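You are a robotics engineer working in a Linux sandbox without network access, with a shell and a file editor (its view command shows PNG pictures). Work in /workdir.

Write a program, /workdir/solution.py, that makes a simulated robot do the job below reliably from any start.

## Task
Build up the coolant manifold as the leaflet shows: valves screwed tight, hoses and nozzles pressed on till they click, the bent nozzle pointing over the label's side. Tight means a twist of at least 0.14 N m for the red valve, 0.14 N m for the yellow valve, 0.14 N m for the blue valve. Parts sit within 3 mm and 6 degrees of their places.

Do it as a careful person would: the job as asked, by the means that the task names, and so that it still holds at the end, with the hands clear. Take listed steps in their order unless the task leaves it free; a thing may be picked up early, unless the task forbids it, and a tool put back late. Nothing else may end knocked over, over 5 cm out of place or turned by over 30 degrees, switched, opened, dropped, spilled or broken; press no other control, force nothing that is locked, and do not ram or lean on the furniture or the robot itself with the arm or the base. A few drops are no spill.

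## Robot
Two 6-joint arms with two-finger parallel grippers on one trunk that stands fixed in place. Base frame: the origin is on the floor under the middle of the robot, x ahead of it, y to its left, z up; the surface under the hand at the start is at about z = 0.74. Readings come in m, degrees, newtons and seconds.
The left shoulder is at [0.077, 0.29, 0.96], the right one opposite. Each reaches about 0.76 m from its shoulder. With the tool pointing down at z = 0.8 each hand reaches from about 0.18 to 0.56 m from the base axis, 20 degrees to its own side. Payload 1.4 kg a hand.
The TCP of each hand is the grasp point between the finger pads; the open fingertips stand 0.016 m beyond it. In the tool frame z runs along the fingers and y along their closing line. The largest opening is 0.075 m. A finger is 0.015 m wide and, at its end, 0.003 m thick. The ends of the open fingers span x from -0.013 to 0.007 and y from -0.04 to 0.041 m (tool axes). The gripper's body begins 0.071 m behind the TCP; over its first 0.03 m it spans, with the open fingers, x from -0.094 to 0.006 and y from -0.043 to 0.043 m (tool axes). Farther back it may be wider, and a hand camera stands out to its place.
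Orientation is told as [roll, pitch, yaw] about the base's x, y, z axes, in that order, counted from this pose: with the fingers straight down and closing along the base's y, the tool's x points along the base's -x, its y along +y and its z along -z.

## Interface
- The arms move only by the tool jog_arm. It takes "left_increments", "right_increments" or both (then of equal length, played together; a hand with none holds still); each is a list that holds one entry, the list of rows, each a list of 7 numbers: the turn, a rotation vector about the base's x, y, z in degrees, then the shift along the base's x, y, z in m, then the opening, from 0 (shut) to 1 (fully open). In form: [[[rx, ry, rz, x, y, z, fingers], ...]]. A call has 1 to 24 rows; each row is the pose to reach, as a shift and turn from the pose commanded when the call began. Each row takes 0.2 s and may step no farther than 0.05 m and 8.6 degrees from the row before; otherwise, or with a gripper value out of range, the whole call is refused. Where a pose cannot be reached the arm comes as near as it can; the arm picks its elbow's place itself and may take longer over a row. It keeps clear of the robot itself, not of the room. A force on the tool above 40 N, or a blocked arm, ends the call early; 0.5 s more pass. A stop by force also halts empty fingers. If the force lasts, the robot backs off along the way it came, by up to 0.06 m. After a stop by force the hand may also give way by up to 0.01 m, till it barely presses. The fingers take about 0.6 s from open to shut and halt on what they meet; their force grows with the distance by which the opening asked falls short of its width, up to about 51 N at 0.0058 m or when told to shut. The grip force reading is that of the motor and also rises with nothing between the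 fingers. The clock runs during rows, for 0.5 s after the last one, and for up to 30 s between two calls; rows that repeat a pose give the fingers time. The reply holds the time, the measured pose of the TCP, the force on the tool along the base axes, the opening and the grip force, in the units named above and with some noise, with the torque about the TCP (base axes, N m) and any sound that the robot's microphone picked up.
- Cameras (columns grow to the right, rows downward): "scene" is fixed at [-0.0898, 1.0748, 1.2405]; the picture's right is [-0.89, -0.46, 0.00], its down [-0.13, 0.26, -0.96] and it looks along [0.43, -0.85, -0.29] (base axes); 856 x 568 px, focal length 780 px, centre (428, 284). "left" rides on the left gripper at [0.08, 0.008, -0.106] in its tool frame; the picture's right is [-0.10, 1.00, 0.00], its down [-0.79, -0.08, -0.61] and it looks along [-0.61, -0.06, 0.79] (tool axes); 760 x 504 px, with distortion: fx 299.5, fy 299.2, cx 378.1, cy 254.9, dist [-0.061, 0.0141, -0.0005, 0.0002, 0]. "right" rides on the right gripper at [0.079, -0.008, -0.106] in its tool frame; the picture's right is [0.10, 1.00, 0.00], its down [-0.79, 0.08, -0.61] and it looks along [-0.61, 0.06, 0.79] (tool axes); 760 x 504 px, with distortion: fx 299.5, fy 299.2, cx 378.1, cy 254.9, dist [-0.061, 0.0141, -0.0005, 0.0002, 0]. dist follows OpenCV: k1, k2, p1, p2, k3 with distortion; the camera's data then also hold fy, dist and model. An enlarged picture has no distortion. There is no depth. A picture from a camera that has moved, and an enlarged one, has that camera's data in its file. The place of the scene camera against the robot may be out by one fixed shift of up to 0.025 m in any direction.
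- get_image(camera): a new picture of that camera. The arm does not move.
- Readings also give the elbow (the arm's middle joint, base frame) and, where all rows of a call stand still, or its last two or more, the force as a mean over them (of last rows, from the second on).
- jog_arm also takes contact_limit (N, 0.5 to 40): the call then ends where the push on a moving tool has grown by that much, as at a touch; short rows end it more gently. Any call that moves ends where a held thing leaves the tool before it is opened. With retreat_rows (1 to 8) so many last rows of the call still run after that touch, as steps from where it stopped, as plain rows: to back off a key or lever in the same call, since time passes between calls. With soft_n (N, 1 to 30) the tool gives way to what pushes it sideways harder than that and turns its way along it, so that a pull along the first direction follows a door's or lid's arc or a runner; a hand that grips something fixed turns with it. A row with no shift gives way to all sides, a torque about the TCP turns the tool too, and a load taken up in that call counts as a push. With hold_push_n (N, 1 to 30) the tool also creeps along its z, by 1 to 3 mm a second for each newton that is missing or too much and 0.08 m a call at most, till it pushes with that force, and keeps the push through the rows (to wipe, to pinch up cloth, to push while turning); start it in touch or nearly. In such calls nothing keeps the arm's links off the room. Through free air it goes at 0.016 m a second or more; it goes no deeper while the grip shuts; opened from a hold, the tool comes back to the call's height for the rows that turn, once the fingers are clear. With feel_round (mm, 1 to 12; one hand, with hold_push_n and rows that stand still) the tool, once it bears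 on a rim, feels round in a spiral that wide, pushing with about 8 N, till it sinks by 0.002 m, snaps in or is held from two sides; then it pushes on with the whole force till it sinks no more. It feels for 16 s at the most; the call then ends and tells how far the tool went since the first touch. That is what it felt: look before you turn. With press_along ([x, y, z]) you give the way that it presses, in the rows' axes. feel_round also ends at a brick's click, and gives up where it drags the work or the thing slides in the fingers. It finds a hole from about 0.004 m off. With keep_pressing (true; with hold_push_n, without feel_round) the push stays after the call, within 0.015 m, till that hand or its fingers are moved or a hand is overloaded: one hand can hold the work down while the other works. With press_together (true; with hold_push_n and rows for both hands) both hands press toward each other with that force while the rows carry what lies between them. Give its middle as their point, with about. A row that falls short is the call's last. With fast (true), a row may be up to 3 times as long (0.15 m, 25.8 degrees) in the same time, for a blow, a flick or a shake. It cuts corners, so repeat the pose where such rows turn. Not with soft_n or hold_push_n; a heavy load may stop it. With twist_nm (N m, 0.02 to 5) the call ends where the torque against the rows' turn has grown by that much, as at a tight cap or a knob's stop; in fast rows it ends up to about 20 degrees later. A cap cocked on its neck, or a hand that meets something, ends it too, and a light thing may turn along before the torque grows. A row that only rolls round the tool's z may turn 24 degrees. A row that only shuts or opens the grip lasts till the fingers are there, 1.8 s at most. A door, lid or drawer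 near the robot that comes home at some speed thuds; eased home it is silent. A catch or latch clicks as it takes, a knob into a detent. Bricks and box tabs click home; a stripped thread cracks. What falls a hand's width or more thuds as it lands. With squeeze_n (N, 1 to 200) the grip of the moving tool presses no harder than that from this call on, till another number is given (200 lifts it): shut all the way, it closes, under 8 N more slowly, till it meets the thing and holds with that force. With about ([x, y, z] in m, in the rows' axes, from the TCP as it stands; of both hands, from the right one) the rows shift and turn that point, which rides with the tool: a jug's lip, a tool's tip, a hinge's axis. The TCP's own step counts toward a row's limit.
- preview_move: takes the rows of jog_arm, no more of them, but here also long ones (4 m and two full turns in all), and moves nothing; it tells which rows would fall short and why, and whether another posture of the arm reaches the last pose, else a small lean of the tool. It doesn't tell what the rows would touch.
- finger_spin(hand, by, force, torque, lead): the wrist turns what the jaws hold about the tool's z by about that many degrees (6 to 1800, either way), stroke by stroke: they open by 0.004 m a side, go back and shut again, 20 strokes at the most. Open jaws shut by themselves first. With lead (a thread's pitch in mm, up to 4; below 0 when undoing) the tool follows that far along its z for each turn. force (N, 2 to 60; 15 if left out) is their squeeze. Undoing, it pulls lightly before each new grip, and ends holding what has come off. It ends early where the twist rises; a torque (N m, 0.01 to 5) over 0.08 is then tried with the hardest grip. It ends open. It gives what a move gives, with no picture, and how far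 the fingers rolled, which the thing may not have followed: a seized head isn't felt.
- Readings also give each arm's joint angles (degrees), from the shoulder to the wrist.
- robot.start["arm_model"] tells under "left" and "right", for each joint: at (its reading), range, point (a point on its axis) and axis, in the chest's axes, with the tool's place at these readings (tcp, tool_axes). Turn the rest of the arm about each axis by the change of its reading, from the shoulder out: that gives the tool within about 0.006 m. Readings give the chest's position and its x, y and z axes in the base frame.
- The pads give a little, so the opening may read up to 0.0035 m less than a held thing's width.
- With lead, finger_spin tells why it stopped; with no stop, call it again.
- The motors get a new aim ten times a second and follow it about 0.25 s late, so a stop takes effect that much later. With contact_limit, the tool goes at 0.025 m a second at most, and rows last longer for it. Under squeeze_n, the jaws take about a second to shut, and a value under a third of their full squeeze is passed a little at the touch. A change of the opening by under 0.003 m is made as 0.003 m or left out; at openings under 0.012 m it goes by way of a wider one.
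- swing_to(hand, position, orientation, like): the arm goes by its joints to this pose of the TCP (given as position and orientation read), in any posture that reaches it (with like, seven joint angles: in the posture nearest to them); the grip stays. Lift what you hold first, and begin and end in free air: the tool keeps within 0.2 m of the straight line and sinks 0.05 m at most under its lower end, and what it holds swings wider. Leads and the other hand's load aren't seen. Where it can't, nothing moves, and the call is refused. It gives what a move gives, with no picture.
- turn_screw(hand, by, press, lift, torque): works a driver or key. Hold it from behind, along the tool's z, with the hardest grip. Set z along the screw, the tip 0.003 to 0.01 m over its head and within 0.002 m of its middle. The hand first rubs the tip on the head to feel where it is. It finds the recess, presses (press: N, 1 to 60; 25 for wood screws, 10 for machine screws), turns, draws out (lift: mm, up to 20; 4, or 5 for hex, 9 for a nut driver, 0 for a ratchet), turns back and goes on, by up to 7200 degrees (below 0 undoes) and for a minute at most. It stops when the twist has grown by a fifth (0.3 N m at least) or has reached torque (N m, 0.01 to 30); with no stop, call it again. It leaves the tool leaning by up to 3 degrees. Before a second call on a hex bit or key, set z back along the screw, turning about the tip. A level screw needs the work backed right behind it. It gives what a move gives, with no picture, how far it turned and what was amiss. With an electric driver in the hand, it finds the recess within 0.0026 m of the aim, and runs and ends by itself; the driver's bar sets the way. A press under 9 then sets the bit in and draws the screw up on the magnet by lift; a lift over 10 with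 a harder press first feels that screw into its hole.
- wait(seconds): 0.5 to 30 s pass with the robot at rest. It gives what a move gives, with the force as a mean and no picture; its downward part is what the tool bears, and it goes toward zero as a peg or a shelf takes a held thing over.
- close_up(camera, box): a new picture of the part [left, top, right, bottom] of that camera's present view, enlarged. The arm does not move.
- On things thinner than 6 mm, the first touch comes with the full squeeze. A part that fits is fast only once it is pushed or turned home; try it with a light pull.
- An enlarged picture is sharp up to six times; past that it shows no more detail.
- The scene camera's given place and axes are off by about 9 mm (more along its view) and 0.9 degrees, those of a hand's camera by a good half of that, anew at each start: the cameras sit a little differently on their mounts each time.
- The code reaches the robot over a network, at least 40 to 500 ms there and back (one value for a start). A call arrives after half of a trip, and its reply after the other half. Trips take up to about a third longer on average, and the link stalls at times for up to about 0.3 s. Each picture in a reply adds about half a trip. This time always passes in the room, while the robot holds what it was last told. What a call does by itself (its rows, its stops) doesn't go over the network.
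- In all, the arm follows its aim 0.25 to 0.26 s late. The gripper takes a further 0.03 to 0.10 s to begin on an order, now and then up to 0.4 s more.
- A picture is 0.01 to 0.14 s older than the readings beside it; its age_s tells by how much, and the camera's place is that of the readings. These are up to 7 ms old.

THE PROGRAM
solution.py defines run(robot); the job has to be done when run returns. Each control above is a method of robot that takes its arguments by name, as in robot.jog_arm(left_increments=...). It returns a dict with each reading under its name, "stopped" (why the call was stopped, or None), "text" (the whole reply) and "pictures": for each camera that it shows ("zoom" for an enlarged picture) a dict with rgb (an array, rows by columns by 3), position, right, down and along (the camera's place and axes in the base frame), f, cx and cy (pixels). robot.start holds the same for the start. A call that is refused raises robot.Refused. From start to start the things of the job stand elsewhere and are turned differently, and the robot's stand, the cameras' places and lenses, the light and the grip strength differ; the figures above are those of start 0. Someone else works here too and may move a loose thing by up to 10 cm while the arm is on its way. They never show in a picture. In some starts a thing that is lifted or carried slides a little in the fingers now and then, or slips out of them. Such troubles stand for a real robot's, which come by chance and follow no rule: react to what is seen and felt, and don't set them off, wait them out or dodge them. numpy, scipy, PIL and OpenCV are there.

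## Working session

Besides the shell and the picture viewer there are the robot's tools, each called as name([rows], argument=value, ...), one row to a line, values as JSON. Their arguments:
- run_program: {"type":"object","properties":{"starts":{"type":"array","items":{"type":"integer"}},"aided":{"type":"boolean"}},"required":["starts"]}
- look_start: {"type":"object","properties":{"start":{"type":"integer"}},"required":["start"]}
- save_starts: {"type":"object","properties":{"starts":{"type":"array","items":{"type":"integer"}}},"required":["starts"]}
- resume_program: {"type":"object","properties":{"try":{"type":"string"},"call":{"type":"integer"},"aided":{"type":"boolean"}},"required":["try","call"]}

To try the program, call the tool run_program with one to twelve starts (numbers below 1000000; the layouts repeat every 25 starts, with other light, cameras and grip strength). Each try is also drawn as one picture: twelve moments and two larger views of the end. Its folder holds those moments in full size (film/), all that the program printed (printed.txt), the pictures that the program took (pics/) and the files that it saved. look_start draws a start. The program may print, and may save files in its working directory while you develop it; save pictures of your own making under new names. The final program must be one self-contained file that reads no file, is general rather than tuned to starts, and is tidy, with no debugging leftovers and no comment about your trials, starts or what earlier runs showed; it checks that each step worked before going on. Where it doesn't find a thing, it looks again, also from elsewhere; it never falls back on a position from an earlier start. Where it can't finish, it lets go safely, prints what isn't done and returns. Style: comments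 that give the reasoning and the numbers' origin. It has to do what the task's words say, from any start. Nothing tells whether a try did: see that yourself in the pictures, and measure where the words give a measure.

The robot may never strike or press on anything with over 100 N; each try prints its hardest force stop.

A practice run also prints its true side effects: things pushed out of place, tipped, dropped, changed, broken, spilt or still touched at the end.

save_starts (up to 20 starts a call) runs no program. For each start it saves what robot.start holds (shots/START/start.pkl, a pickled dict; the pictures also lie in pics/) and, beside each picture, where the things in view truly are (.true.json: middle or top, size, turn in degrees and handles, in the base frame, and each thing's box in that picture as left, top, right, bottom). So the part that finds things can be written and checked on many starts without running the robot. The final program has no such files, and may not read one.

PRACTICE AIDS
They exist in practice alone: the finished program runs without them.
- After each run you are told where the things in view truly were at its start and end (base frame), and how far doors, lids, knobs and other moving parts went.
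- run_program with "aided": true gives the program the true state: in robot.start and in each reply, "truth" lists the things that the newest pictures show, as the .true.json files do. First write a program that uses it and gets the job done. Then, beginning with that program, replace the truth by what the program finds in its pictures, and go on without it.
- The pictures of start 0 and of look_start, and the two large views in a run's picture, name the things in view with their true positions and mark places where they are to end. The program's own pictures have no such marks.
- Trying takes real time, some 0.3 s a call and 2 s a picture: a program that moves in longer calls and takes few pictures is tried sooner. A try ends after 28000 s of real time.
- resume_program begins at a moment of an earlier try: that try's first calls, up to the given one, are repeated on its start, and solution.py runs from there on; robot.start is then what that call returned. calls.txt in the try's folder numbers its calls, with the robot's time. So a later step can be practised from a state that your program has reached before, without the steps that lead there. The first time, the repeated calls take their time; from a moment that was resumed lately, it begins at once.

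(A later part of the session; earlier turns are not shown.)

```bash
cd /workdir/dev; grep -E "pick|drag|lay |aside|early|missed|STOP|TROUBLE|found|  down|  shut 0\.0[0-9]+ 0" ../runs/075_start907/out.txt | cut -c1-170 | head -40; grep -E "missed|doubt|STOP" ../runs/075*/out.txt | grep -v "held thing" | cut -c9-170
```

```text
[49 68s] early jet nozzle 1.3738045312798444 18.231664087153227
[49 68s] aside jet nozzle 1.4 1.6
[51 105s] travel missed [-0.83  0.04  0.49 -0.3  -0.28 -0.3 ] [0.1 0.2 0.9]
[54 107s] pick jet nozzle left cost 1.4 gap 0.036 slant -6 lean 130 skew 0 q [-30.  65.  58.  41. -19. -60.]
[57 112s]   down [ 1.  -0.5 -0.4]  [-2.6  1.7  1.1]
[58 113s]   down [-0.5 -0.1  1.7]  [-0.9  1.5  0.6]
[60 116s]   down [ 3.3 -2.3  1.5]  [-1.6  1.6  0.4]
[61 117s]   shut 0.0211 0.022 [ 3.7 -2.9  1.1] [-2.6  1.7  0. ]
[62 119s] lay jet nozzle [330.   160.   748.36] heading 60 q [ -39.   24.  133.   22.  -26. -102.]
[69 133s] aside red valve 0.6 1.6
[71 147s] pick red valve left cost 0.7 gap 0.042 slant 0 lean 130 skew 0 q [  6.  44. 102.   1.   3.   5.]
[74 152s]   down [ 1.  -0.7 -0.6]  [0.3 0.1 0.8]
[75 153s]   down [-3.2 -1.1 -1.1]  [-0.3  0.4  1.4]
[76 154s]   down [0.7 0.1 1.1]  [-0.4  0.2  1.1]
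[77 156s]   shut 0.0267 0.0278 [0.7 0.  0.9] [-1.1  0.4  1.6]
[78 158s] lay red valve [300.   -40.   753.32] heading -60 q [-55.  31. 128. -11.   2.   4.]
[89 191s] pick red valve right cost 2.5 gap 0.036 slant 0 lean 60 skew 0 q [ 22.  47. 112.  29. -37.  78.]
[90 193s]   down [-1.   0.7  0.7]  [-0.1 -0.2  0.9]
[91 194s]   down [0.2 0.9 1.6]  [-0.1  0.8  0.6]
[93 196s]   down [-1.1  0.5 -0.4]  [-0.4  0.3  1.4]
[94 198s]   shut 0.0207 0.022 [-1.2  0.5 -0.5] [-0.1  1.   0.8]
[97 206s] travel missed [0.24 0.12 0.53 0.98 0.42 0.12] [ 0.8 -0.3  0.2]
[117 234s] travel missed [-0.97  0.45 -0.42 -0.26 -0.26 -0.37] [-0.7  0.3  0.5]
[160 346s] pick yellow valve left cost 12.8 gap 0.03 slant 6 lean 60 skew 0 q [-60.  44. 116.   7. -33. 104.]
[162 349s]   down [ 0.5  0.4 -0.5]  [-0.1  0.5  0.6]
[163 350s]   down [ 0.1  1.4 -0.9]  [0.9 0.3 0.6]
[165 353s]   down [ 0.8  0.6 -0.9]  [-0.4 -0.6  0.5]
[166 354s]   shut 0.0207 0.022 [ 0.7  0.6 -1. ] [-0.3  0.3  0.6]
[169 362s] travel missed [ 0.15  0.41  0.02  1.26  0.43 -0.27] [ 1.   0.3 -0.4]
[237 508s] aside blue valve 7.0 2.9
[240 525s] pick blue valve left cost 10.0 gap 0.053 slant -12 lean 111 skew 30 q [-18.  51.  85.  36.  24.  40.]
[243 530s]   down [-0.9 -0.  -0.3]  [-2.2 -0.7  0.4]
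[244 532s]   down [2.3 0.2 0.8]  [-1.8  0.2  0.6]
[246 534s]   down [2.  1.7 1.8]  [0.3 0.7 7.7]
[256 545s]   shut 0.0206 0.022 [ 4.8  2.8 -1.8] [1.2 0.6 6. ]
[257 547s] lay blue valve [300.  -40.  753.3] heading -60 q [-57.  37. 112.   8.  -2.   5.]
[267 571s] pick blue valve right cost 2.7 gap 0.036 slant 0 lean 60 skew 0 q [ 22.  47. 111.  29. -37.  78.]
[269 574s]   down [-0.8 -0.9 -1. ]  [0.4 0.4 1.2]
[270 576s]   down [2.1 0.6 1.7]  [-0.2  0.5  1.5]
[272 578s]   down [-1.3 -0.6 -1.2]  [0.2 0.7 0.5]
075_start902/out.txt:[150 330s] travel missed [-0.4   0.5   0.28  0.73  0.37 -0.8 ] [1.  0.5 0. ]
075_start902/out.txt:[215 493s] travel missed [-0.13  0.48  0.31  0.59 -0.27 -0.19] [ 0.2 -0.6  0. ]
075_start902/out.txt:[233 522s] travel missed [ 0.6   0.02  0.87 -0.17  0.11  0.13] [-0.9  0.6  0.3]
075_start902/out.txt:[278 665s] travel missed [-0.68  1.02 -0.14  0.49  0.7  -0.53] [0.3 0.  0.4]
075_start902/out.txt:[478 1010s] STOP stopped in row 9 (right hand): the arm was blocked; the commanded pose is now the measured one [ 39.  42. 122. -70.  13.   2
075_start902/out.txt:[510 1072s] travel missed [-0.1   0.28  0.09 -0.16 -0.03  2.08] [0.4 0.5 0.1]
075_start902/out.txt:[529 1110s] travel missed [-0.47  0.4   0.06  0.58 -0.09  1.89] [ 1.1  0.2 -0.2]
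075_start902/out.txt:[586 1207s] travel missed [-0.86  0.28 -0.45  0.05 -0.23 -0.26] [-2.3  1.6 -1.5]
075_start906/out.txt:[184 405s] travel missed [-0.84  0.23  0.43  0.21  0.02  0.57] [-0.5 -1.2 -0.1]
075_start906/out.txt:[202 434s] travel missed [-0.27  0.24  0.36  1.09 -0.08  0.75] [0.  0.1 0.9]
075_start906/out.txt:[222 460s] travel missed [-0.15  1.08  0.67 -1.1  -0.21 -0.03] [ 1.7 -1.3  0.9]
075_start906/out.txt:[284 611s] travel missed [-0.61  0.31  0.18  0.86  0.25  1.57] [-0.5  0.3  1.1]
075_start906/out.txt:[428 899s] travel missed [-0.29 -1.    0.22  0.11  0.26  1.71] [2.4 1.5 1. ]
075_start906/out.txt:[640 1258s] travel missed [-0.98 -0.33  0.5  -0.39 -0.45  1.36] [ 1.6 -1.3  0. ]
075_start907/out.txt:[51 105s] travel missed [-0.83  0.04  0.49 -0.3  -0.28 -0.3 ] [0.1 0.2 0.9]
075_start907/out.txt:[97 206s] travel missed [0.24 0.12 0.53 0.98 0.42 0.12] [ 0.8 -0.3  0.2]
075_start907/out.txt:[117 234s] travel missed [-0.97  0.45 -0.42 -0.26 -0.26 -0.37] [-0.7  0.3  0.5]
075_start907/out.txt:[169 362s] travel missed [ 0.15  0.41  0.02  1.26  0.43 -0.27] [ 1.   0.3 -0.4]
075_start907/out.txt:[276 587s] travel missed [-0.13  0.03  0.69  1.1  -0.08  0.09] [ 0.3 -0.7  0.8]
075_start907/out.txt:[360 773s] doubt [0.7  0.92 1.  ]
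075_start907/out.txt:[395 835s] travel missed [ 0.39  0.47 -0.06  0.96  0.01  0.13] [-0.5 -0.2  1.4]
075_start907/out.txt:[455 916s] travel missed [ 0.25 -0.37 -0.74  0.27 -0.49 -0.01] [2.7 1.4 0.9]
075_start911/out.txt:[93 209s] travel missed [-0.2   0.36  0.05  0.98  0.21  0.22] [ 0.2 -0.5  0.1]
075_start911/out.txt:[158 369s] travel missed [-0.61 -0.79  0.64 -0.85  0.23  0.11] [-0.2 -0.4  0.6]
075_start911/out.txt:[204 458s] travel missed [ 0.56  0.2   0.83 -0.64 -0.42  0.84] [ 1.5 -0.6  0.3]
075_start911/out.txt:[247 583s] travel missed [-0.7  -0.13  0.03 -0.85  0.61 -0.15] [ 0.  -0.7  1.4]
075_start911/out.txt:[276 639s] travel missed [ 0.    0.24  0.22  0.71  0.95 -0.01] [ 0.3 -1.  -0.1]
075_start911/out.txt:[337 793s] travel missed [-0.37  0.69  0.22 -0.54 -0.05 -0.3 ] [0.  0.5 1. ]
075_start911/out.txt:[458 1008s] travel missed [ 0.07 -0.    0.27  1.11  0.42  0.81] [ 0.6 -0.5  0.1]
075_start911/out.txt:[624 1298s] travel missed [ 0.78 -0.86  0.74 -0.05  0.01  0.77] [-2.6 -2.  -1.2]
075_start915/out.txt:[51 101s] doubt [-1.  0.  1.]
075_start915/out.txt:[92 184s] travel missed [ 0.    0.32  0.44  1.22  0.13 -0.1 ] [0.6 0.2 0.7]
075_start915/out.txt:[110 206s] travel missed [ 0.16 -1.34 -0.23 -0.74 -0.05  0.43] [ 2.3 -0.5  1. ]
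075_start915/out.txt:[188 384s] travel missed [-0.01  0.4   0.4   0.6   0.03 -0.01] [-0.2 -0.9  0. ]
075_start915/out.txt:[281 581s] travel missed [-0.19  0.19  0.35  1.07 -0.54  1.34] [ 0.2 -1.3  0. ]
075_start915/out.txt:[388 788s] travel missed [ 0.26  0.55  0.45 -0.32  0.33  1.62] [0.4 0.7 0.3]
075_start915/out.txt:[446 867s] travel missed [ 0.35 -0.76 -0.33  0.01  0.31 -0.07] [1.9 0.3 0.7]
075_start915/out.txt:[522 986s] travel missed [-0.07  0.08  0.29  1.22  0.58  1.53] [-0.2  0.1  1.2]
075_start915/out.txt:[555 1035s] travel missed [ 0.27  0.28 -1.61 -0.22 -0.26  1.49] [-2.  -0.5  1.7]
075_start915/out.txt:[568 1060s] travel missed [ 0.82  0.44  0.23 -0.47 -0.11 -0.24] [ 0.  -0.3  0.7]
075_start915/out.txt:[606 1124s] travel missed [ 0.34  0.16  0.32  0.04 -1.18  0.1 ] [-0.4  0.2  1.1]
075_start916/out.txt:[51 111s] travel missed [-0.61  0.12  0.71 -0.3   0.04 -0.06] [0.4 0.5 0.5]
075_start916/out.txt:[82 170s] travel missed [-0.    0.32 -0.17  1.5   0.23  0.03] [ 0.  -0.6  1.1]
075_start916/out.txt:[166 371s] travel missed [-0.79  0.04  0.44  1.5  -0.42  0.98] [0.9 0.9 0.6]
075_start916/out.txt:[236 544s] travel missed [-0.34  0.45  0.16  0.85  1.23  0.08] [-0.1 -0.5  0.2]
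075_start916/out.txt:[369 809s] travel missed [ 0.02  0.66 -1.55 -0.59 -0.1  -0.29] [-0.4  0.1  0.7]
075_start916/out.txt:[388 839s] doubt [0.66 0.84 1.  ]
075_start916/out.txt:[500 1043s] travel missed [-0.17 -0.49 -0.06 -0.27  1.34  1.19] [ 2.3  0.2 -0.5]
075_start916/out.txt:[509 1063s] travel missed [-0.04 -0.16  0.75 -0.47  1.53  1.48] [-0.3  0.4  1.7]
075_start916/out.txt:[611 1239s] travel missed [-0.85 -0.42 -0.17 -0.08  0.83  1.36] [-0.1 -0.8  0.6]
075_start916/out.txt:[627 1263s] travel missed [-0.27 -1.58  1.04 -0.11  0.78  1.17] [-0.2  0.6 -1.5]
075_start916/out.txt:[632 1271s] travel missed [-0.23  0.54  0.52 -1.48 -0.26 -0.04] [ 1.3 -0.9  0.5]
075_start916/out.txt:[638 1284s] travel missed [ 0.66 -0.    0.6  -0.46 -0.61  0.74] [-2.6 -1.3 -1.8]
075_start917/out.txt:[52 119s] travel missed [-0.56  0.19  1.12 -0.18  0.22  0.21] [-0.8  0.1  0.6]
075_start917/out.txt:[111 232s] travel missed [ 0.41 -1.6   0.81 -0.45 -0.09  0.08] [2.4 0.8 0.3]
075_start917/out.txt:[155 354s] STOP out of reach [ 31.  57.  56.  63.  -9. -59.]
075_start917/out.txt:[186 421s] travel missed [-0.05  0.13  0.17  1.86 -0.27 -0.08] [ 0.5 -0.2  0.5]
075_start917/out.txt:[247 570s] travel missed [-0.56  0.09 -0.44 -0.63  0.17 -0.06] [0.3 0.4 0.8]
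075_start917/out.txt:[278 630s] travel missed [ 0.21  0.37  0.15  0.99 -0.3  -0.15] [0.2 0.1 0.6]
075_start917/out.txt:[454 984s] travel missed [ 0.65 -0.14  0.71 -0.43 -0.94  1.13] [3.  0.6 0.8]
075_start917/out.txt:[674 1390s] travel missed [ 0.46 -0.96  0.13 -0.24  0.01  0.  ] [ 1.7 -0.1  1.7]
075_start918/out.txt:[51 120s] travel missed [-0.66  0.03  0.6  -0.08 -0.29 -0.63] [0.3 0.1 0.2]
075_start918/out.txt:[75 175s] travel missed [-0.59  0.46 -0.46  1.17  0.   -0.07] [-0.5  0.8  0.8]
075_start918/out.txt:[94 217s] travel missed [-0.3   0.14  0.66  0.75 -0.26  0.22] [0.5 0.  1. ]
075_start918/out.txt:[183 431s] travel missed [ 0.13  0.81 -0.24  1.35 -0.33  0.42] [ 0.9  0.  -0.2]
075_start918/out.txt:[257 605s] travel missed [ 0.08  0.28  0.17  1.22 -0.09  0.65] [ 0.3 -0.5  0.2]
075_start918/out.txt:[401 900s] doubt [-1.  0.  1.]
075_start918/out.txt:[402 904s] travel missed [-0.18 -0.96 -0.02  1.95  0.2  -0.46] [-0.2  0.6  0.6]
075_start918/out.txt:[448 986s] travel missed [-0.86  0.06  0.33 -0.37  0.14 -0.81] [0.4 0.  0.4]
```

View /workdir/runs/075_start907/film.png

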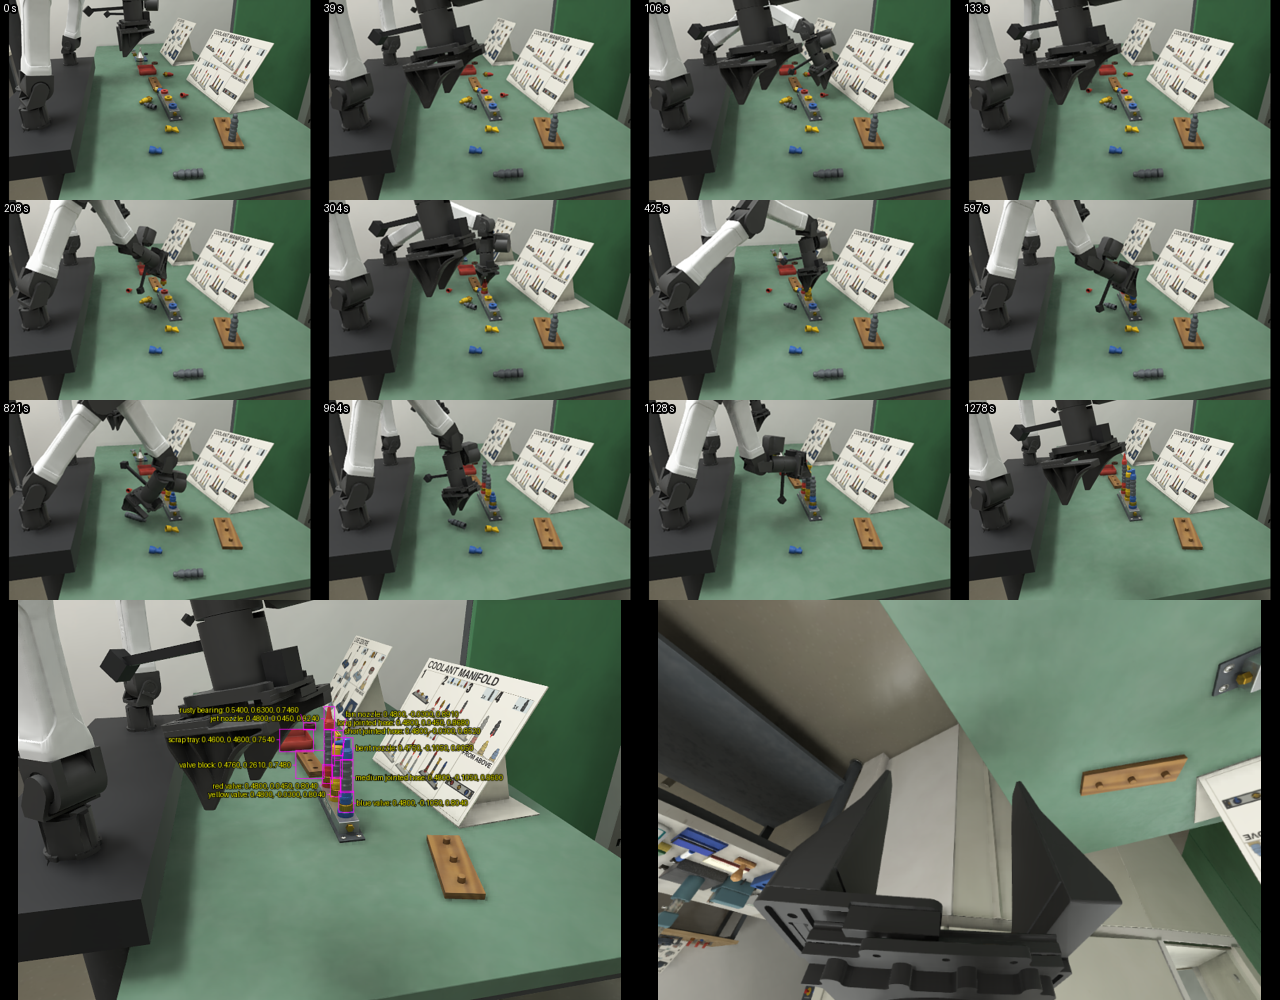

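```bash
cd /workdir/dev; ls; cat final.py | head -80; ls /workdir/runs | tail -20
```

```text
arm0.py
b.sh
both.sh
calib.py
ck.py
colstat.py
core.py
dbg.py
dry.py
e1.py
e10.py
e11.py
e2.py
e3.py
e4.py
e5.py
e6.py
e7.py
e8.py
e9.py
err.pkl
errfit.py
errfit2.py
errfit3.py
exp_base.py
f.sh
final.py
hands.py
job.py
kin.py
last.sh
lay.py
manfit.py
mk.py
mock.py
mont.py
off.py
old
parts.py
plan.py
prof.py
putstat.py
rect.py
resume.txt
shapefit.py
shapes.py
sightstat.py
stock.py
top.py
topmap.py
vis.py
world.py
x1.py
x10.py
x11.py
x12.py
x13.py
x14.py
x2.py
x3.py
x4.py
x5.py
x6.py
x7.py
x8.py
x9.py
y1.py
y2.py
y3.py
y4.py
y5.py
y6.py
y7.py
"""Builds the final solution.py: the modules without the debugging hooks."""
import ast, re, sys
out = ''
for f in 'kin vis shapes core calib parts world plan job hands'.split():
    s = open('/workdir/dev/' + f + '.py').read()
    if '#BEGIN' in s: s = s[s.index('#BEGIN') + 6:]
    for mark in ('#STOP', '#END'):
        if mark in s: s = s[:s.index(mark)]
    out += s.strip('\n') + '\n\n\n'
drop = set()
for node in ast.walk(ast.parse(out)):
    if isinstance(node, ast.Expr) and isinstance(node.value, ast.Call) and getattr(node.value.func, 'id', '') in ('note', 'show', 'peek', 'lag', 'checkpoint'):
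        drop |= set(range(node.lineno, node.end_lineno + 1))
out = '\n'.join(l for n, l in enumerate(out.split('\n'), 1) if n not in drop)
out = re.sub(r'\n{4,}', '\n\n\n', out).rstrip('\n') + '\n'
out = re.sub(r'(?m)^(# ---- .*?) -+$', lambda m: (m.group(1) + ' ').ljust(124, '-'), out)
tree = ast.parse(out)
open(sys.argv[1] if len(sys.argv) > 1 else '/workdir/solution.py', 'w').write(out)
L = out.split('\n')
print(len(L), 'lines', len(out), 'bytes')
for n, l in enumerate(L, 1):
    if len(l) > 124: print('long', n, len(l), l.strip()[:90])
    if l != l.rstrip(): print('trailing', n)
    if re.search(r'\b(trial|trials|run \d|start \d|layout|debug|truth|earlier run)', l): print('word', n, l)
# names that are never read
loads = {n.id for n in ast.walk(tree) if isinstance(n, ast.Name) and isinstance(n.ctx, ast.Load)} | {n.attr for n in ast.walk(tree) if isinstance(n, ast.Attribute) and isinstance(n.ctx, ast.Load)}
for n in ast.walk(tree):
    if isinstance(n, (ast.FunctionDef, ast.ClassDef)) and n.name not in loads and not n.name.startswith('__') and n.name != 'run': print('unused def', n.name)
    if isinstance(n, ast.Attribute) and isinstance(n.ctx, ast.Store) and n.attr not in loads: print('unused attr', n.attr, n.lineno)
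    if isinstance(n, ast.FunctionDef):
        st = {x.id for x in ast.walk(n) if isinstance(x, ast.Name) and isinstance(x.ctx, ast.Store)} | {a.arg for a in n.args.args}
        ld = {x.id for x in ast.walk(n) if isinstance(x, ast.Name) and isinstance(x.ctx, ast.Load)}
        for u in st - ld - {'_', 'self'}: print('unused in', n.name, u)
for n in tree.body:
    if isinstance(n, ast.Assign):
        for x in ast.walk(n):
            if isinstance(x, ast.Name) and isinstance(x.ctx, ast.Store) and x.id not in loads and x.id != '_': print('unused global', x.id)
import builtins
stores = {n.id for n in ast.walk(tree) if isinstance(n, ast.Name) and isinstance(n.ctx, ast.Store)} | {n.name for n in ast.walk(tree) if isinstance(n, (ast.FunctionDef, ast.ClassDef, ast.ExceptHandler))} | {a.arg for a in ast.walk(tree) if isinstance(a, ast.arg)} | {(a.asname or a.name) for a in ast.walk(tree) if isinstance(a, ast.alias)}
print('undefined', {n.id for n in ast.walk(tree) if isinstance(n, ast.Name)} - stores - set(dir(builtins)))
070_start820
070_start837
070_start848
071_start820
072_start801
072_start808
072_start812
072_start814
072_start820
072_start823
073_start820
074_start823
075_start902
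075_start906
075_start907
075_start911
075_start915
075_start916
075_start917
075_start918
```

```bash
cd /workdir/dev; mkdir -p old/v075; cp kin.py vis.py shapes.py core.py calib.py parts.py world.py plan.py job.py hands.py dbg.py old/v075/; python3 final.py; wc /workdir/solution.py; sed -n 1,330p /workdir/solution.py
```

```text
2731 lines 147694 bytes
undefined set()
  2730  20091 147694 /workdir/solution.py
"""Builds up the coolant manifold: three valves are screwed in, then three hoses and three nozzles are pressed on.

The arms are soft, and their readings are off by more than the parts' play. So the work rests on three things:
 - A model of each arm: friction, sag and fixed errors. The errors are measured first, on the manifold's coloured rings.
 - The parts' outlines, fitted to enlarged pictures of the hand cameras. Things that have to meet are measured in one
   picture, so that what is left of the arm's errors cancels between them.
 - A loop that takes one step at a time, chosen from what is then seen, felt and heard. So a part that was moved, that
   slid or that slipped is sought and taken anew.

Units are metres, degrees and newtons; shapes are given in millimetres. Poses are 4 x 4 matrices, and most functions take
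stacks of them. T is a pose in the base frame, M that of the manifold, X a pose in a camera's frame, G the tool's pose
in a part's frame, H a held part's pose in the tool frame, and q the six joint angles of an arm.
"""
import copy
import itertools

import cv2
import numpy as np
from numpy.linalg import inv, norm
from scipy.spatial.transform import Rotation

# ---- Geometry ------------------------------------------------------------------------------------------------------------

UP = np.array([0.0, 0.0, 1.0])
# From the task: the bench's height, the side of each arm, and the tool's axes with the fingers straight down.
TABLE = 0.74
SIDE = {'left': 1.0, 'right': -1.0}
DOWN = np.diag([-1.0, 1.0, -1.0])


def unit(v):
    v = np.asarray(v, float)
    return v / norm(v, axis=-1, keepdims=True)


def ramp(x, zero, one):
    """A soft threshold, which rises from 0 to 1 as x goes from zero to one."""
    return np.clip((x - zero) / (one - zero), 0.0, 1.0)


def grid(*ranges):
    """All combinations of these values, as one flat array for each range."""
    return [axis.ravel().astype(float) for axis in np.meshgrid(*ranges, indexing='ij')]


def rot(degrees):
    return Rotation.from_rotvec(degrees, degrees=True).as_matrix()


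def rotvec(R):
    return Rotation.from_matrix(R).as_rotvec(degrees=True)


def turned(axis, degrees):
    return rot(np.multiply.outer(degrees, axis))


def pose(R=None, p=None):
    R = np.eye(3) if R is None else np.asarray(R)
    p = np.zeros(3) if p is None else np.asarray(p)
    T = np.zeros(np.broadcast_shapes(R.shape[:-2], p.shape[:-1]) + (4, 4))
    T[..., :3, :3], T[..., :3, 3], T[..., 3, 3] = R, p, 1.0
    return T


def about_z(degrees):
    return pose(turned(UP, degrees))


def turn_of(T):
    return np.degrees(np.arctan2(T[1, 0], T[0, 0]))


def apply(T, P):
    return np.asarray(P) @ np.swapaxes(T[..., :3, :3], -1, -2) + (T[..., None, :3, 3] if T.ndim > 2 else T[:3, 3])


def shifted(T, shift):
    return pose(T[..., :3, :3], T[..., :3, 3] + shift)


def departure(X0, X):
    """The step from X0 to X in X0's own axes: a rotation vector in radians, then a shift."""
    D = inv(X0) @ X
    return np.concatenate([Rotation.from_matrix(D[..., :3, :3]).as_rotvec(), D[..., :3, 3]], -1)


def nudge(X, step):
    """The pose that departs from X by this step."""
    return X @ pose(Rotation.from_rotvec(step[:3]).as_matrix(), step[3:])


def spread(degrees, metres):
    """The covariance of a departure that is known to within so many degrees and metres."""
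    return np.diag(np.r_[np.radians(np.broadcast_to(degrees, 3)), np.broadcast_to(metres, 3)] ** 2)


def near(T0, T1, metres=0.02, degrees=14):
    turn = rotvec(T0[..., :3, :3] @ T1[:3, :3].T)
    return (norm((T0 - T1)[..., :3, 3], axis=-1) < metres) & (norm(turn, axis=-1) < degrees)


def between(T0, T1, step):
    """Poses along the straight way from T0 to T1, without T0, at most step and 5 degrees apart."""
    spin, shift = rotvec(T1[:3, :3] @ T0[:3, :3].T), T1[:3, 3] - T0[:3, 3]
    n = int(np.ceil(max(1, norm(shift) / step, norm(spin) / 5)))
    k = np.arange(1, n + 1)[:, None] / n
    return pose(rot(spin * k) @ T0[:3, :3], T0[:3, 3] + shift * k)


def aiming(heading, lean):
    """The tool's axes when the fingers lean this far from straight down, toward this heading."""
    return turned(UP, heading) @ turned([0, -1.0, 0], lean) @ DOWN


# ---- The arms' kinematics ------------------------------------------------------------------------------------------------

# Worked out from the joints' points and axes in robot.start['arm_model']. The joints are: a swing about the vertical,
# three pitches (shoulder, elbow, wrist), the hand's tilt and its roll. The elbow is straight at FORE_BEND degrees.
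SHOULDER = {hand: np.array([0.06, 0.3 * side, 0.96]) for hand, side in SIDE.items()}
SHOULDER_OUT, UPPER, FORE, FORE_BEND, WRIST = 0.02, 0.264, 0.2522, 13.76, 0.074
WRIST_IN_TOOL = np.array([-0.044, 0.0, -0.1663])
# The model's ranges, but the wrist's pitch keeps 7 degrees short of folding in, and the elbow 8 degrees short of
# straight, where the robot's own solver may flip it over.
LIMITS = np.array([[-148, 148], [-88, 118], [22, 175], [-88, 81], [-88, 88], [-118, 118]], float)


def fk(hand, q):
    """The tool's pose, and the places of the elbow and the wrist."""
    q = np.asarray(q, float)
    a = np.radians(q)
    out = np.stack([np.cos(a[..., 0]), np.sin(a[..., 0]), np.zeros(q.shape[:-1])], -1)

    def ray(angle):
        return np.sin(angle)[..., None] * out + np.cos(angle)[..., None] * UP

    pitch = a[..., 1] + a[..., 2] + a[..., 3]
    elbow = SHOULDER[hand] + SHOULDER_OUT * out + UPPER * ray(a[..., 1])
    wrist = elbow + FORE * ray(a[..., 1] + a[..., 2] - np.radians(FORE_BEND))
    R = np.stack([ray(pitch + np.pi / 2), np.cross(UP, out), ray(pitch)], -1)
    R = R @ Rotation.from_euler('XZ', a[..., 4:6].reshape(-1, 2)).as_matrix().reshape(R.shape)
    return pose(R, wrist + WRIST * ray(pitch) - R @ WRIST_IN_TOOL), elbow, wrist


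def ik(hand, T, elbow=FORE_BEND):
    """Joint angles for T, with the elbow bent at least so far, and the margin to the nearest limit in degrees.
    Toward full stretch, 2 mm of spare reach count as a degree."""
    R = T[..., :3, :3]
    w = T[..., :3, 3] + R @ WRIST_IN_TOOL - SHOULDER[hand]
    q1 = np.arctan2(w[..., 1], w[..., 0])
    out = np.stack([np.cos(q1), np.sin(q1), 0 * q1], -1)
    z = R[..., :, 2]
    q5 = np.arcsin(np.clip(-(z * np.cross(UP, out)).sum(-1), -1, 1))
    pitch = np.arctan2((z * out).sum(-1), z[..., 2]) % (2 * np.pi)
    tilt_axis = np.cos(pitch)[..., None] * out - np.sin(pitch)[..., None] * UP
    q6 = np.arctan2(-(R[..., :, 1] * tilt_axis).sum(-1), (R[..., :, 0] * tilt_axis).sum(-1))
    r = np.hypot(w[..., 0], w[..., 1]) - SHOULDER_OUT - WRIST * np.sin(pitch)
    h = w[..., 2] - WRIST * np.cos(pitch)
    span = np.hypot(r, h)
    bend = np.arccos(np.clip((span ** 2 - UPPER ** 2 - FORE ** 2) / (2 * UPPER * FORE), -1, 1))
    bend = np.maximum(bend, np.radians(elbow - FORE_BEND))
    q2 = np.arctan2(r, h) - np.arctan2(FORE * np.sin(bend), UPPER + FORE * np.cos(bend))
    q3 = bend + np.radians(FORE_BEND)
    q = np.degrees(np.stack([q1, q2, q3, pitch - q2 - q3, q5, q6], -1))
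    room = np.minimum(q - LIMITS[:, 0], LIMITS[:, 1] - q)
    room[..., 2] = np.minimum(LIMITS[2, 1] - q[..., 2], (UPPER + FORE - span) * 500)
    return q, room.min(-1)


def read_pose(reply, hand):
    R = Rotation.from_euler('xyz', reply[hand + '_orientation'], degrees=True).as_matrix() @ DOWN
    return pose(R, reply[hand + '_position'])


def robot_joints(hand, q):
    """The same angles as the robot counts them: seven, of which the third is fixed, and mirrored for the left arm."""
    sign = -SIDE[hand]
    return [float(angle) for angle in (sign * q[0], q[1], 0, q[2], q[3], 90 + sign * q[4], sign * q[5])]


# ---- Pictures, and fitting outlines to them ------------------------------------------------------------------------------


def chroma(rgb):
    """Red and blue against green, in logarithms: shade leaves these alone, and a camera's colour cast only shifts them."""
    logs = np.log(rgb + 4.0)
    return logs[..., 0] - logs[..., 1], logs[..., 2] - logs[..., 1]


def likeness(rgb, colour, cast):
    """How much pixels look like a colour, from 0 to 1. Each range of hue and strength spans what that material shows from
    shadow to highlight, and fades out toward its neighbours."""
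    u, v = chroma(rgb)
    u, v = u - cast[0], v - cast[1]
    hue, strength = np.degrees(np.arctan2(v, u)), np.hypot(u, v)
    green = -(0.86 * u + 0.51 * v)
    if colour == 'red':
        return ramp(hue, -40, -28) * ramp(hue, 30, 15) * ramp(strength, 0.2, 0.5)
    if colour == 'yellow':
        return ramp(hue, -115, -100) * ramp(hue, -58, -68) * ramp(strength, 0.35, 0.7)
    if colour == 'brass':
        return ramp(hue, -115, -100) * ramp(hue, -40, -52) * ramp(strength, 0.35, 0.7)
    if colour == 'blue':
        return ramp(hue, 85, 105) * ramp(hue, 170, 150) * ramp(strength, 0.15, 0.35)
    if colour == 'wood':
        return ramp(hue, -76, -68) * ramp(hue, -28, -38) * ramp(strength, 0.15, 0.3) * ramp(strength, 1.3, 1.0)
    if colour == 'bench':
        return ramp(green, 0.09, 0.16) * ramp(np.abs(0.51 * u - 0.86 * v), 0.22, 0.12)
    return ramp(green, 0.18, 0.10) * ramp(strength, 0.28, 0.16)  # grey


def colour_cast(rgb):
    """A camera's cast, told by the green bench, which fills most of a hand's view and has a chroma of (-0.2, -0.12)."""
    smooth = cv2.blur(rgb.astype(np.float32), (3, 3))[::2, ::2]
    u, v = chroma(smooth)
    green = (u < -0.08) & (u > -0.45) & (v < -0.03) & (v > -0.4) & (smooth[..., 1] > 70)
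    return np.array([np.median(u[green]) + 0.2, np.median(v[green]) + 0.12])


class Picture:
    """A picture with its lens (OpenCV's model), and maps of its colours that are made when first needed."""

    def __init__(self, data, cast):
        self.rgb = data['rgb']
        self.smooth = cv2.GaussianBlur(self.rgb.astype(np.float32), (0, 0), 0.7)
        self.size = np.array(self.rgb.shape[1::-1])
        self.f = np.array([data['f'], data.get('fy', data['f'])])
        self.centre = np.array([data['cx'], data['cy']]) - 0.5
        self.dist = data.get('dist')
        self.cast = cast
        self.maps = {}

    def project(self, P):
        xy = P[..., :2] / np.maximum(P[..., 2:], 0.005)
        if self.dist is not None:
            k1, k2, p1, p2, _ = self.dist
            x, y = xy[..., 0], xy[..., 1]
            r2 = np.minimum(x * x + y * y, 3.0)
            s = 1 + k1 * r2 + k2 * r2 * r2
            xy = np.stack([x * s + 2 * p1 * x * y + p2 * (r2 + 2 * x * x),
                           y * s + 2 * p2 * x * y + p1 * (r2 + 2 * y * y)], -1)
        return xy * self.f + self.centre

    def ray(self, uv):
        """The inverse of project, at a depth of 1."""
        uv = np.asarray(uv, float)
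        xy = (uv - self.centre) / self.f
        for _ in range(6):
            P = np.concatenate([xy, np.ones_like(xy[..., :1])], -1)
            xy = xy + (uv - self.project(P)) / self.f
        return P

    def inside(self, uv, border=0):
        return ((uv >= border) & (uv <= self.size - 1 - border)).all(-1)

    def map(self, colour):
        if colour not in self.maps:
            self.maps[colour] = likeness(self.smooth, colour, self.cast).astype(np.float32)
        return self.maps[colour]

    @property
    def bench_level(self):
        """The bench's brightness, against which dark and bright things are told in any light."""
        return np.median(self.smooth[::4, ::4, 1][self.map('bench')[::4, ::4] > 0.5].tolist() or [120])


def sample(image, uv):
    uv = uv.astype(np.float32)
    return cv2.remap(image, uv[..., 0], uv[..., 1], cv2.INTER_LINEAR, borderMode=cv2.BORDER_REPLICATE)


def lathe(profile_mm, n=32):
    """Points round z for a profile of (height, radius). A body is a list of such convex pieces, each with its colour, or
    None where it only hides things. The radius is grown so that the polygon is as wide as the circle, on average."""
    a = np.arange(n) * 2 * np.pi / n
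    z, r = np.array(profile_mm, float).T / 1000
    r = r[:, None] * (1 + (1 - np.cos(np.pi / n)) * 2 / 3)
    return np.stack(np.broadcast_arrays(r * np.cos(a), r * np.sin(a), z[:, None]), -1).reshape(-1, 3)


def block(x, y, z):
    return np.array([[a, b, c] for a in x for b in y for c in z], float) / 1000


def placed(body, T):
    return [(apply(T, points), colour) for points, colour in body]


def draw(mask, uv, value=1):
    hull = cv2.convexHull(np.clip(uv, -4000, 4000).astype(np.float32))
    cv2.fillConvexPoly(mask, np.round(hull * 8).astype(np.int32), value, shift=3)


def grown(mask, pixels):
    return cv2.dilate(mask, cv2.getStructuringElement(cv2.MORPH_ELLIPSE, (2 * round(pixels) + 1,) * 2))


def silhouette(picture, body, X):
    mask = np.zeros(picture.rgb.shape[:2], np.uint8)
    for points, _ in body:
        P = apply(X, points)
        P = P[P[:, 2] > 0.01]
        if len(P) > 3:
            draw(mask, picture.project(P))
    return mask


def outline(picture, body, X, hidden):
    """Some 260 points on the body's visible outline, in its own frame, with their outward normals in the picture and their
    colours. A piece's rim counts only where just outside it there is neither the body nor a hidden pixel."""
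    rims = []
    mask = silhouette(picture, body, X)
    for points, colour in body:
        P = apply(X, points)
        if colour is None or P[:, 2].min() < 0.02:
            continue
        order = cv2.convexHull((P[:, :2] / P[:, 2:]).astype(np.float32), returnPoints=False).ravel()
        ring = points[np.append(order, order[0])]
        run = np.append(0, np.cumsum(norm(np.diff(picture.project(apply(X, ring)), axis=0), axis=1)))
        rims.append((ring, run, colour))
    spacing = max(2.0, min(8.0, sum(run[-1] for _, run, _ in rims) / 260))
    found = [np.zeros((0, 3)), np.zeros((0, 2)), np.zeros(0, 'U6')]
    for ring, run, colour in rims:
        at = np.arange(0.5 * spacing, run[-1], spacing)[:, None] + [0, -1, 1]
        P = np.stack([np.interp(at, run, ring[:, k], period=run[-1]) for k in range(3)], -1)
        uv = picture.project(apply(X, P.reshape(-1, 3))).reshape(-1, 3, 2)
        along = unit(uv[:, 2] - uv[:, 1] + 1e-9)
        normal = np.stack([along[:, 1], -along[:, 0]], -1)
        keep = picture.inside(uv[:, 0], 4)
        x, y = np.clip(np.round(uv[:, 0] + 2.2 * normal), 0, picture.size - 1).astype(int).T
```

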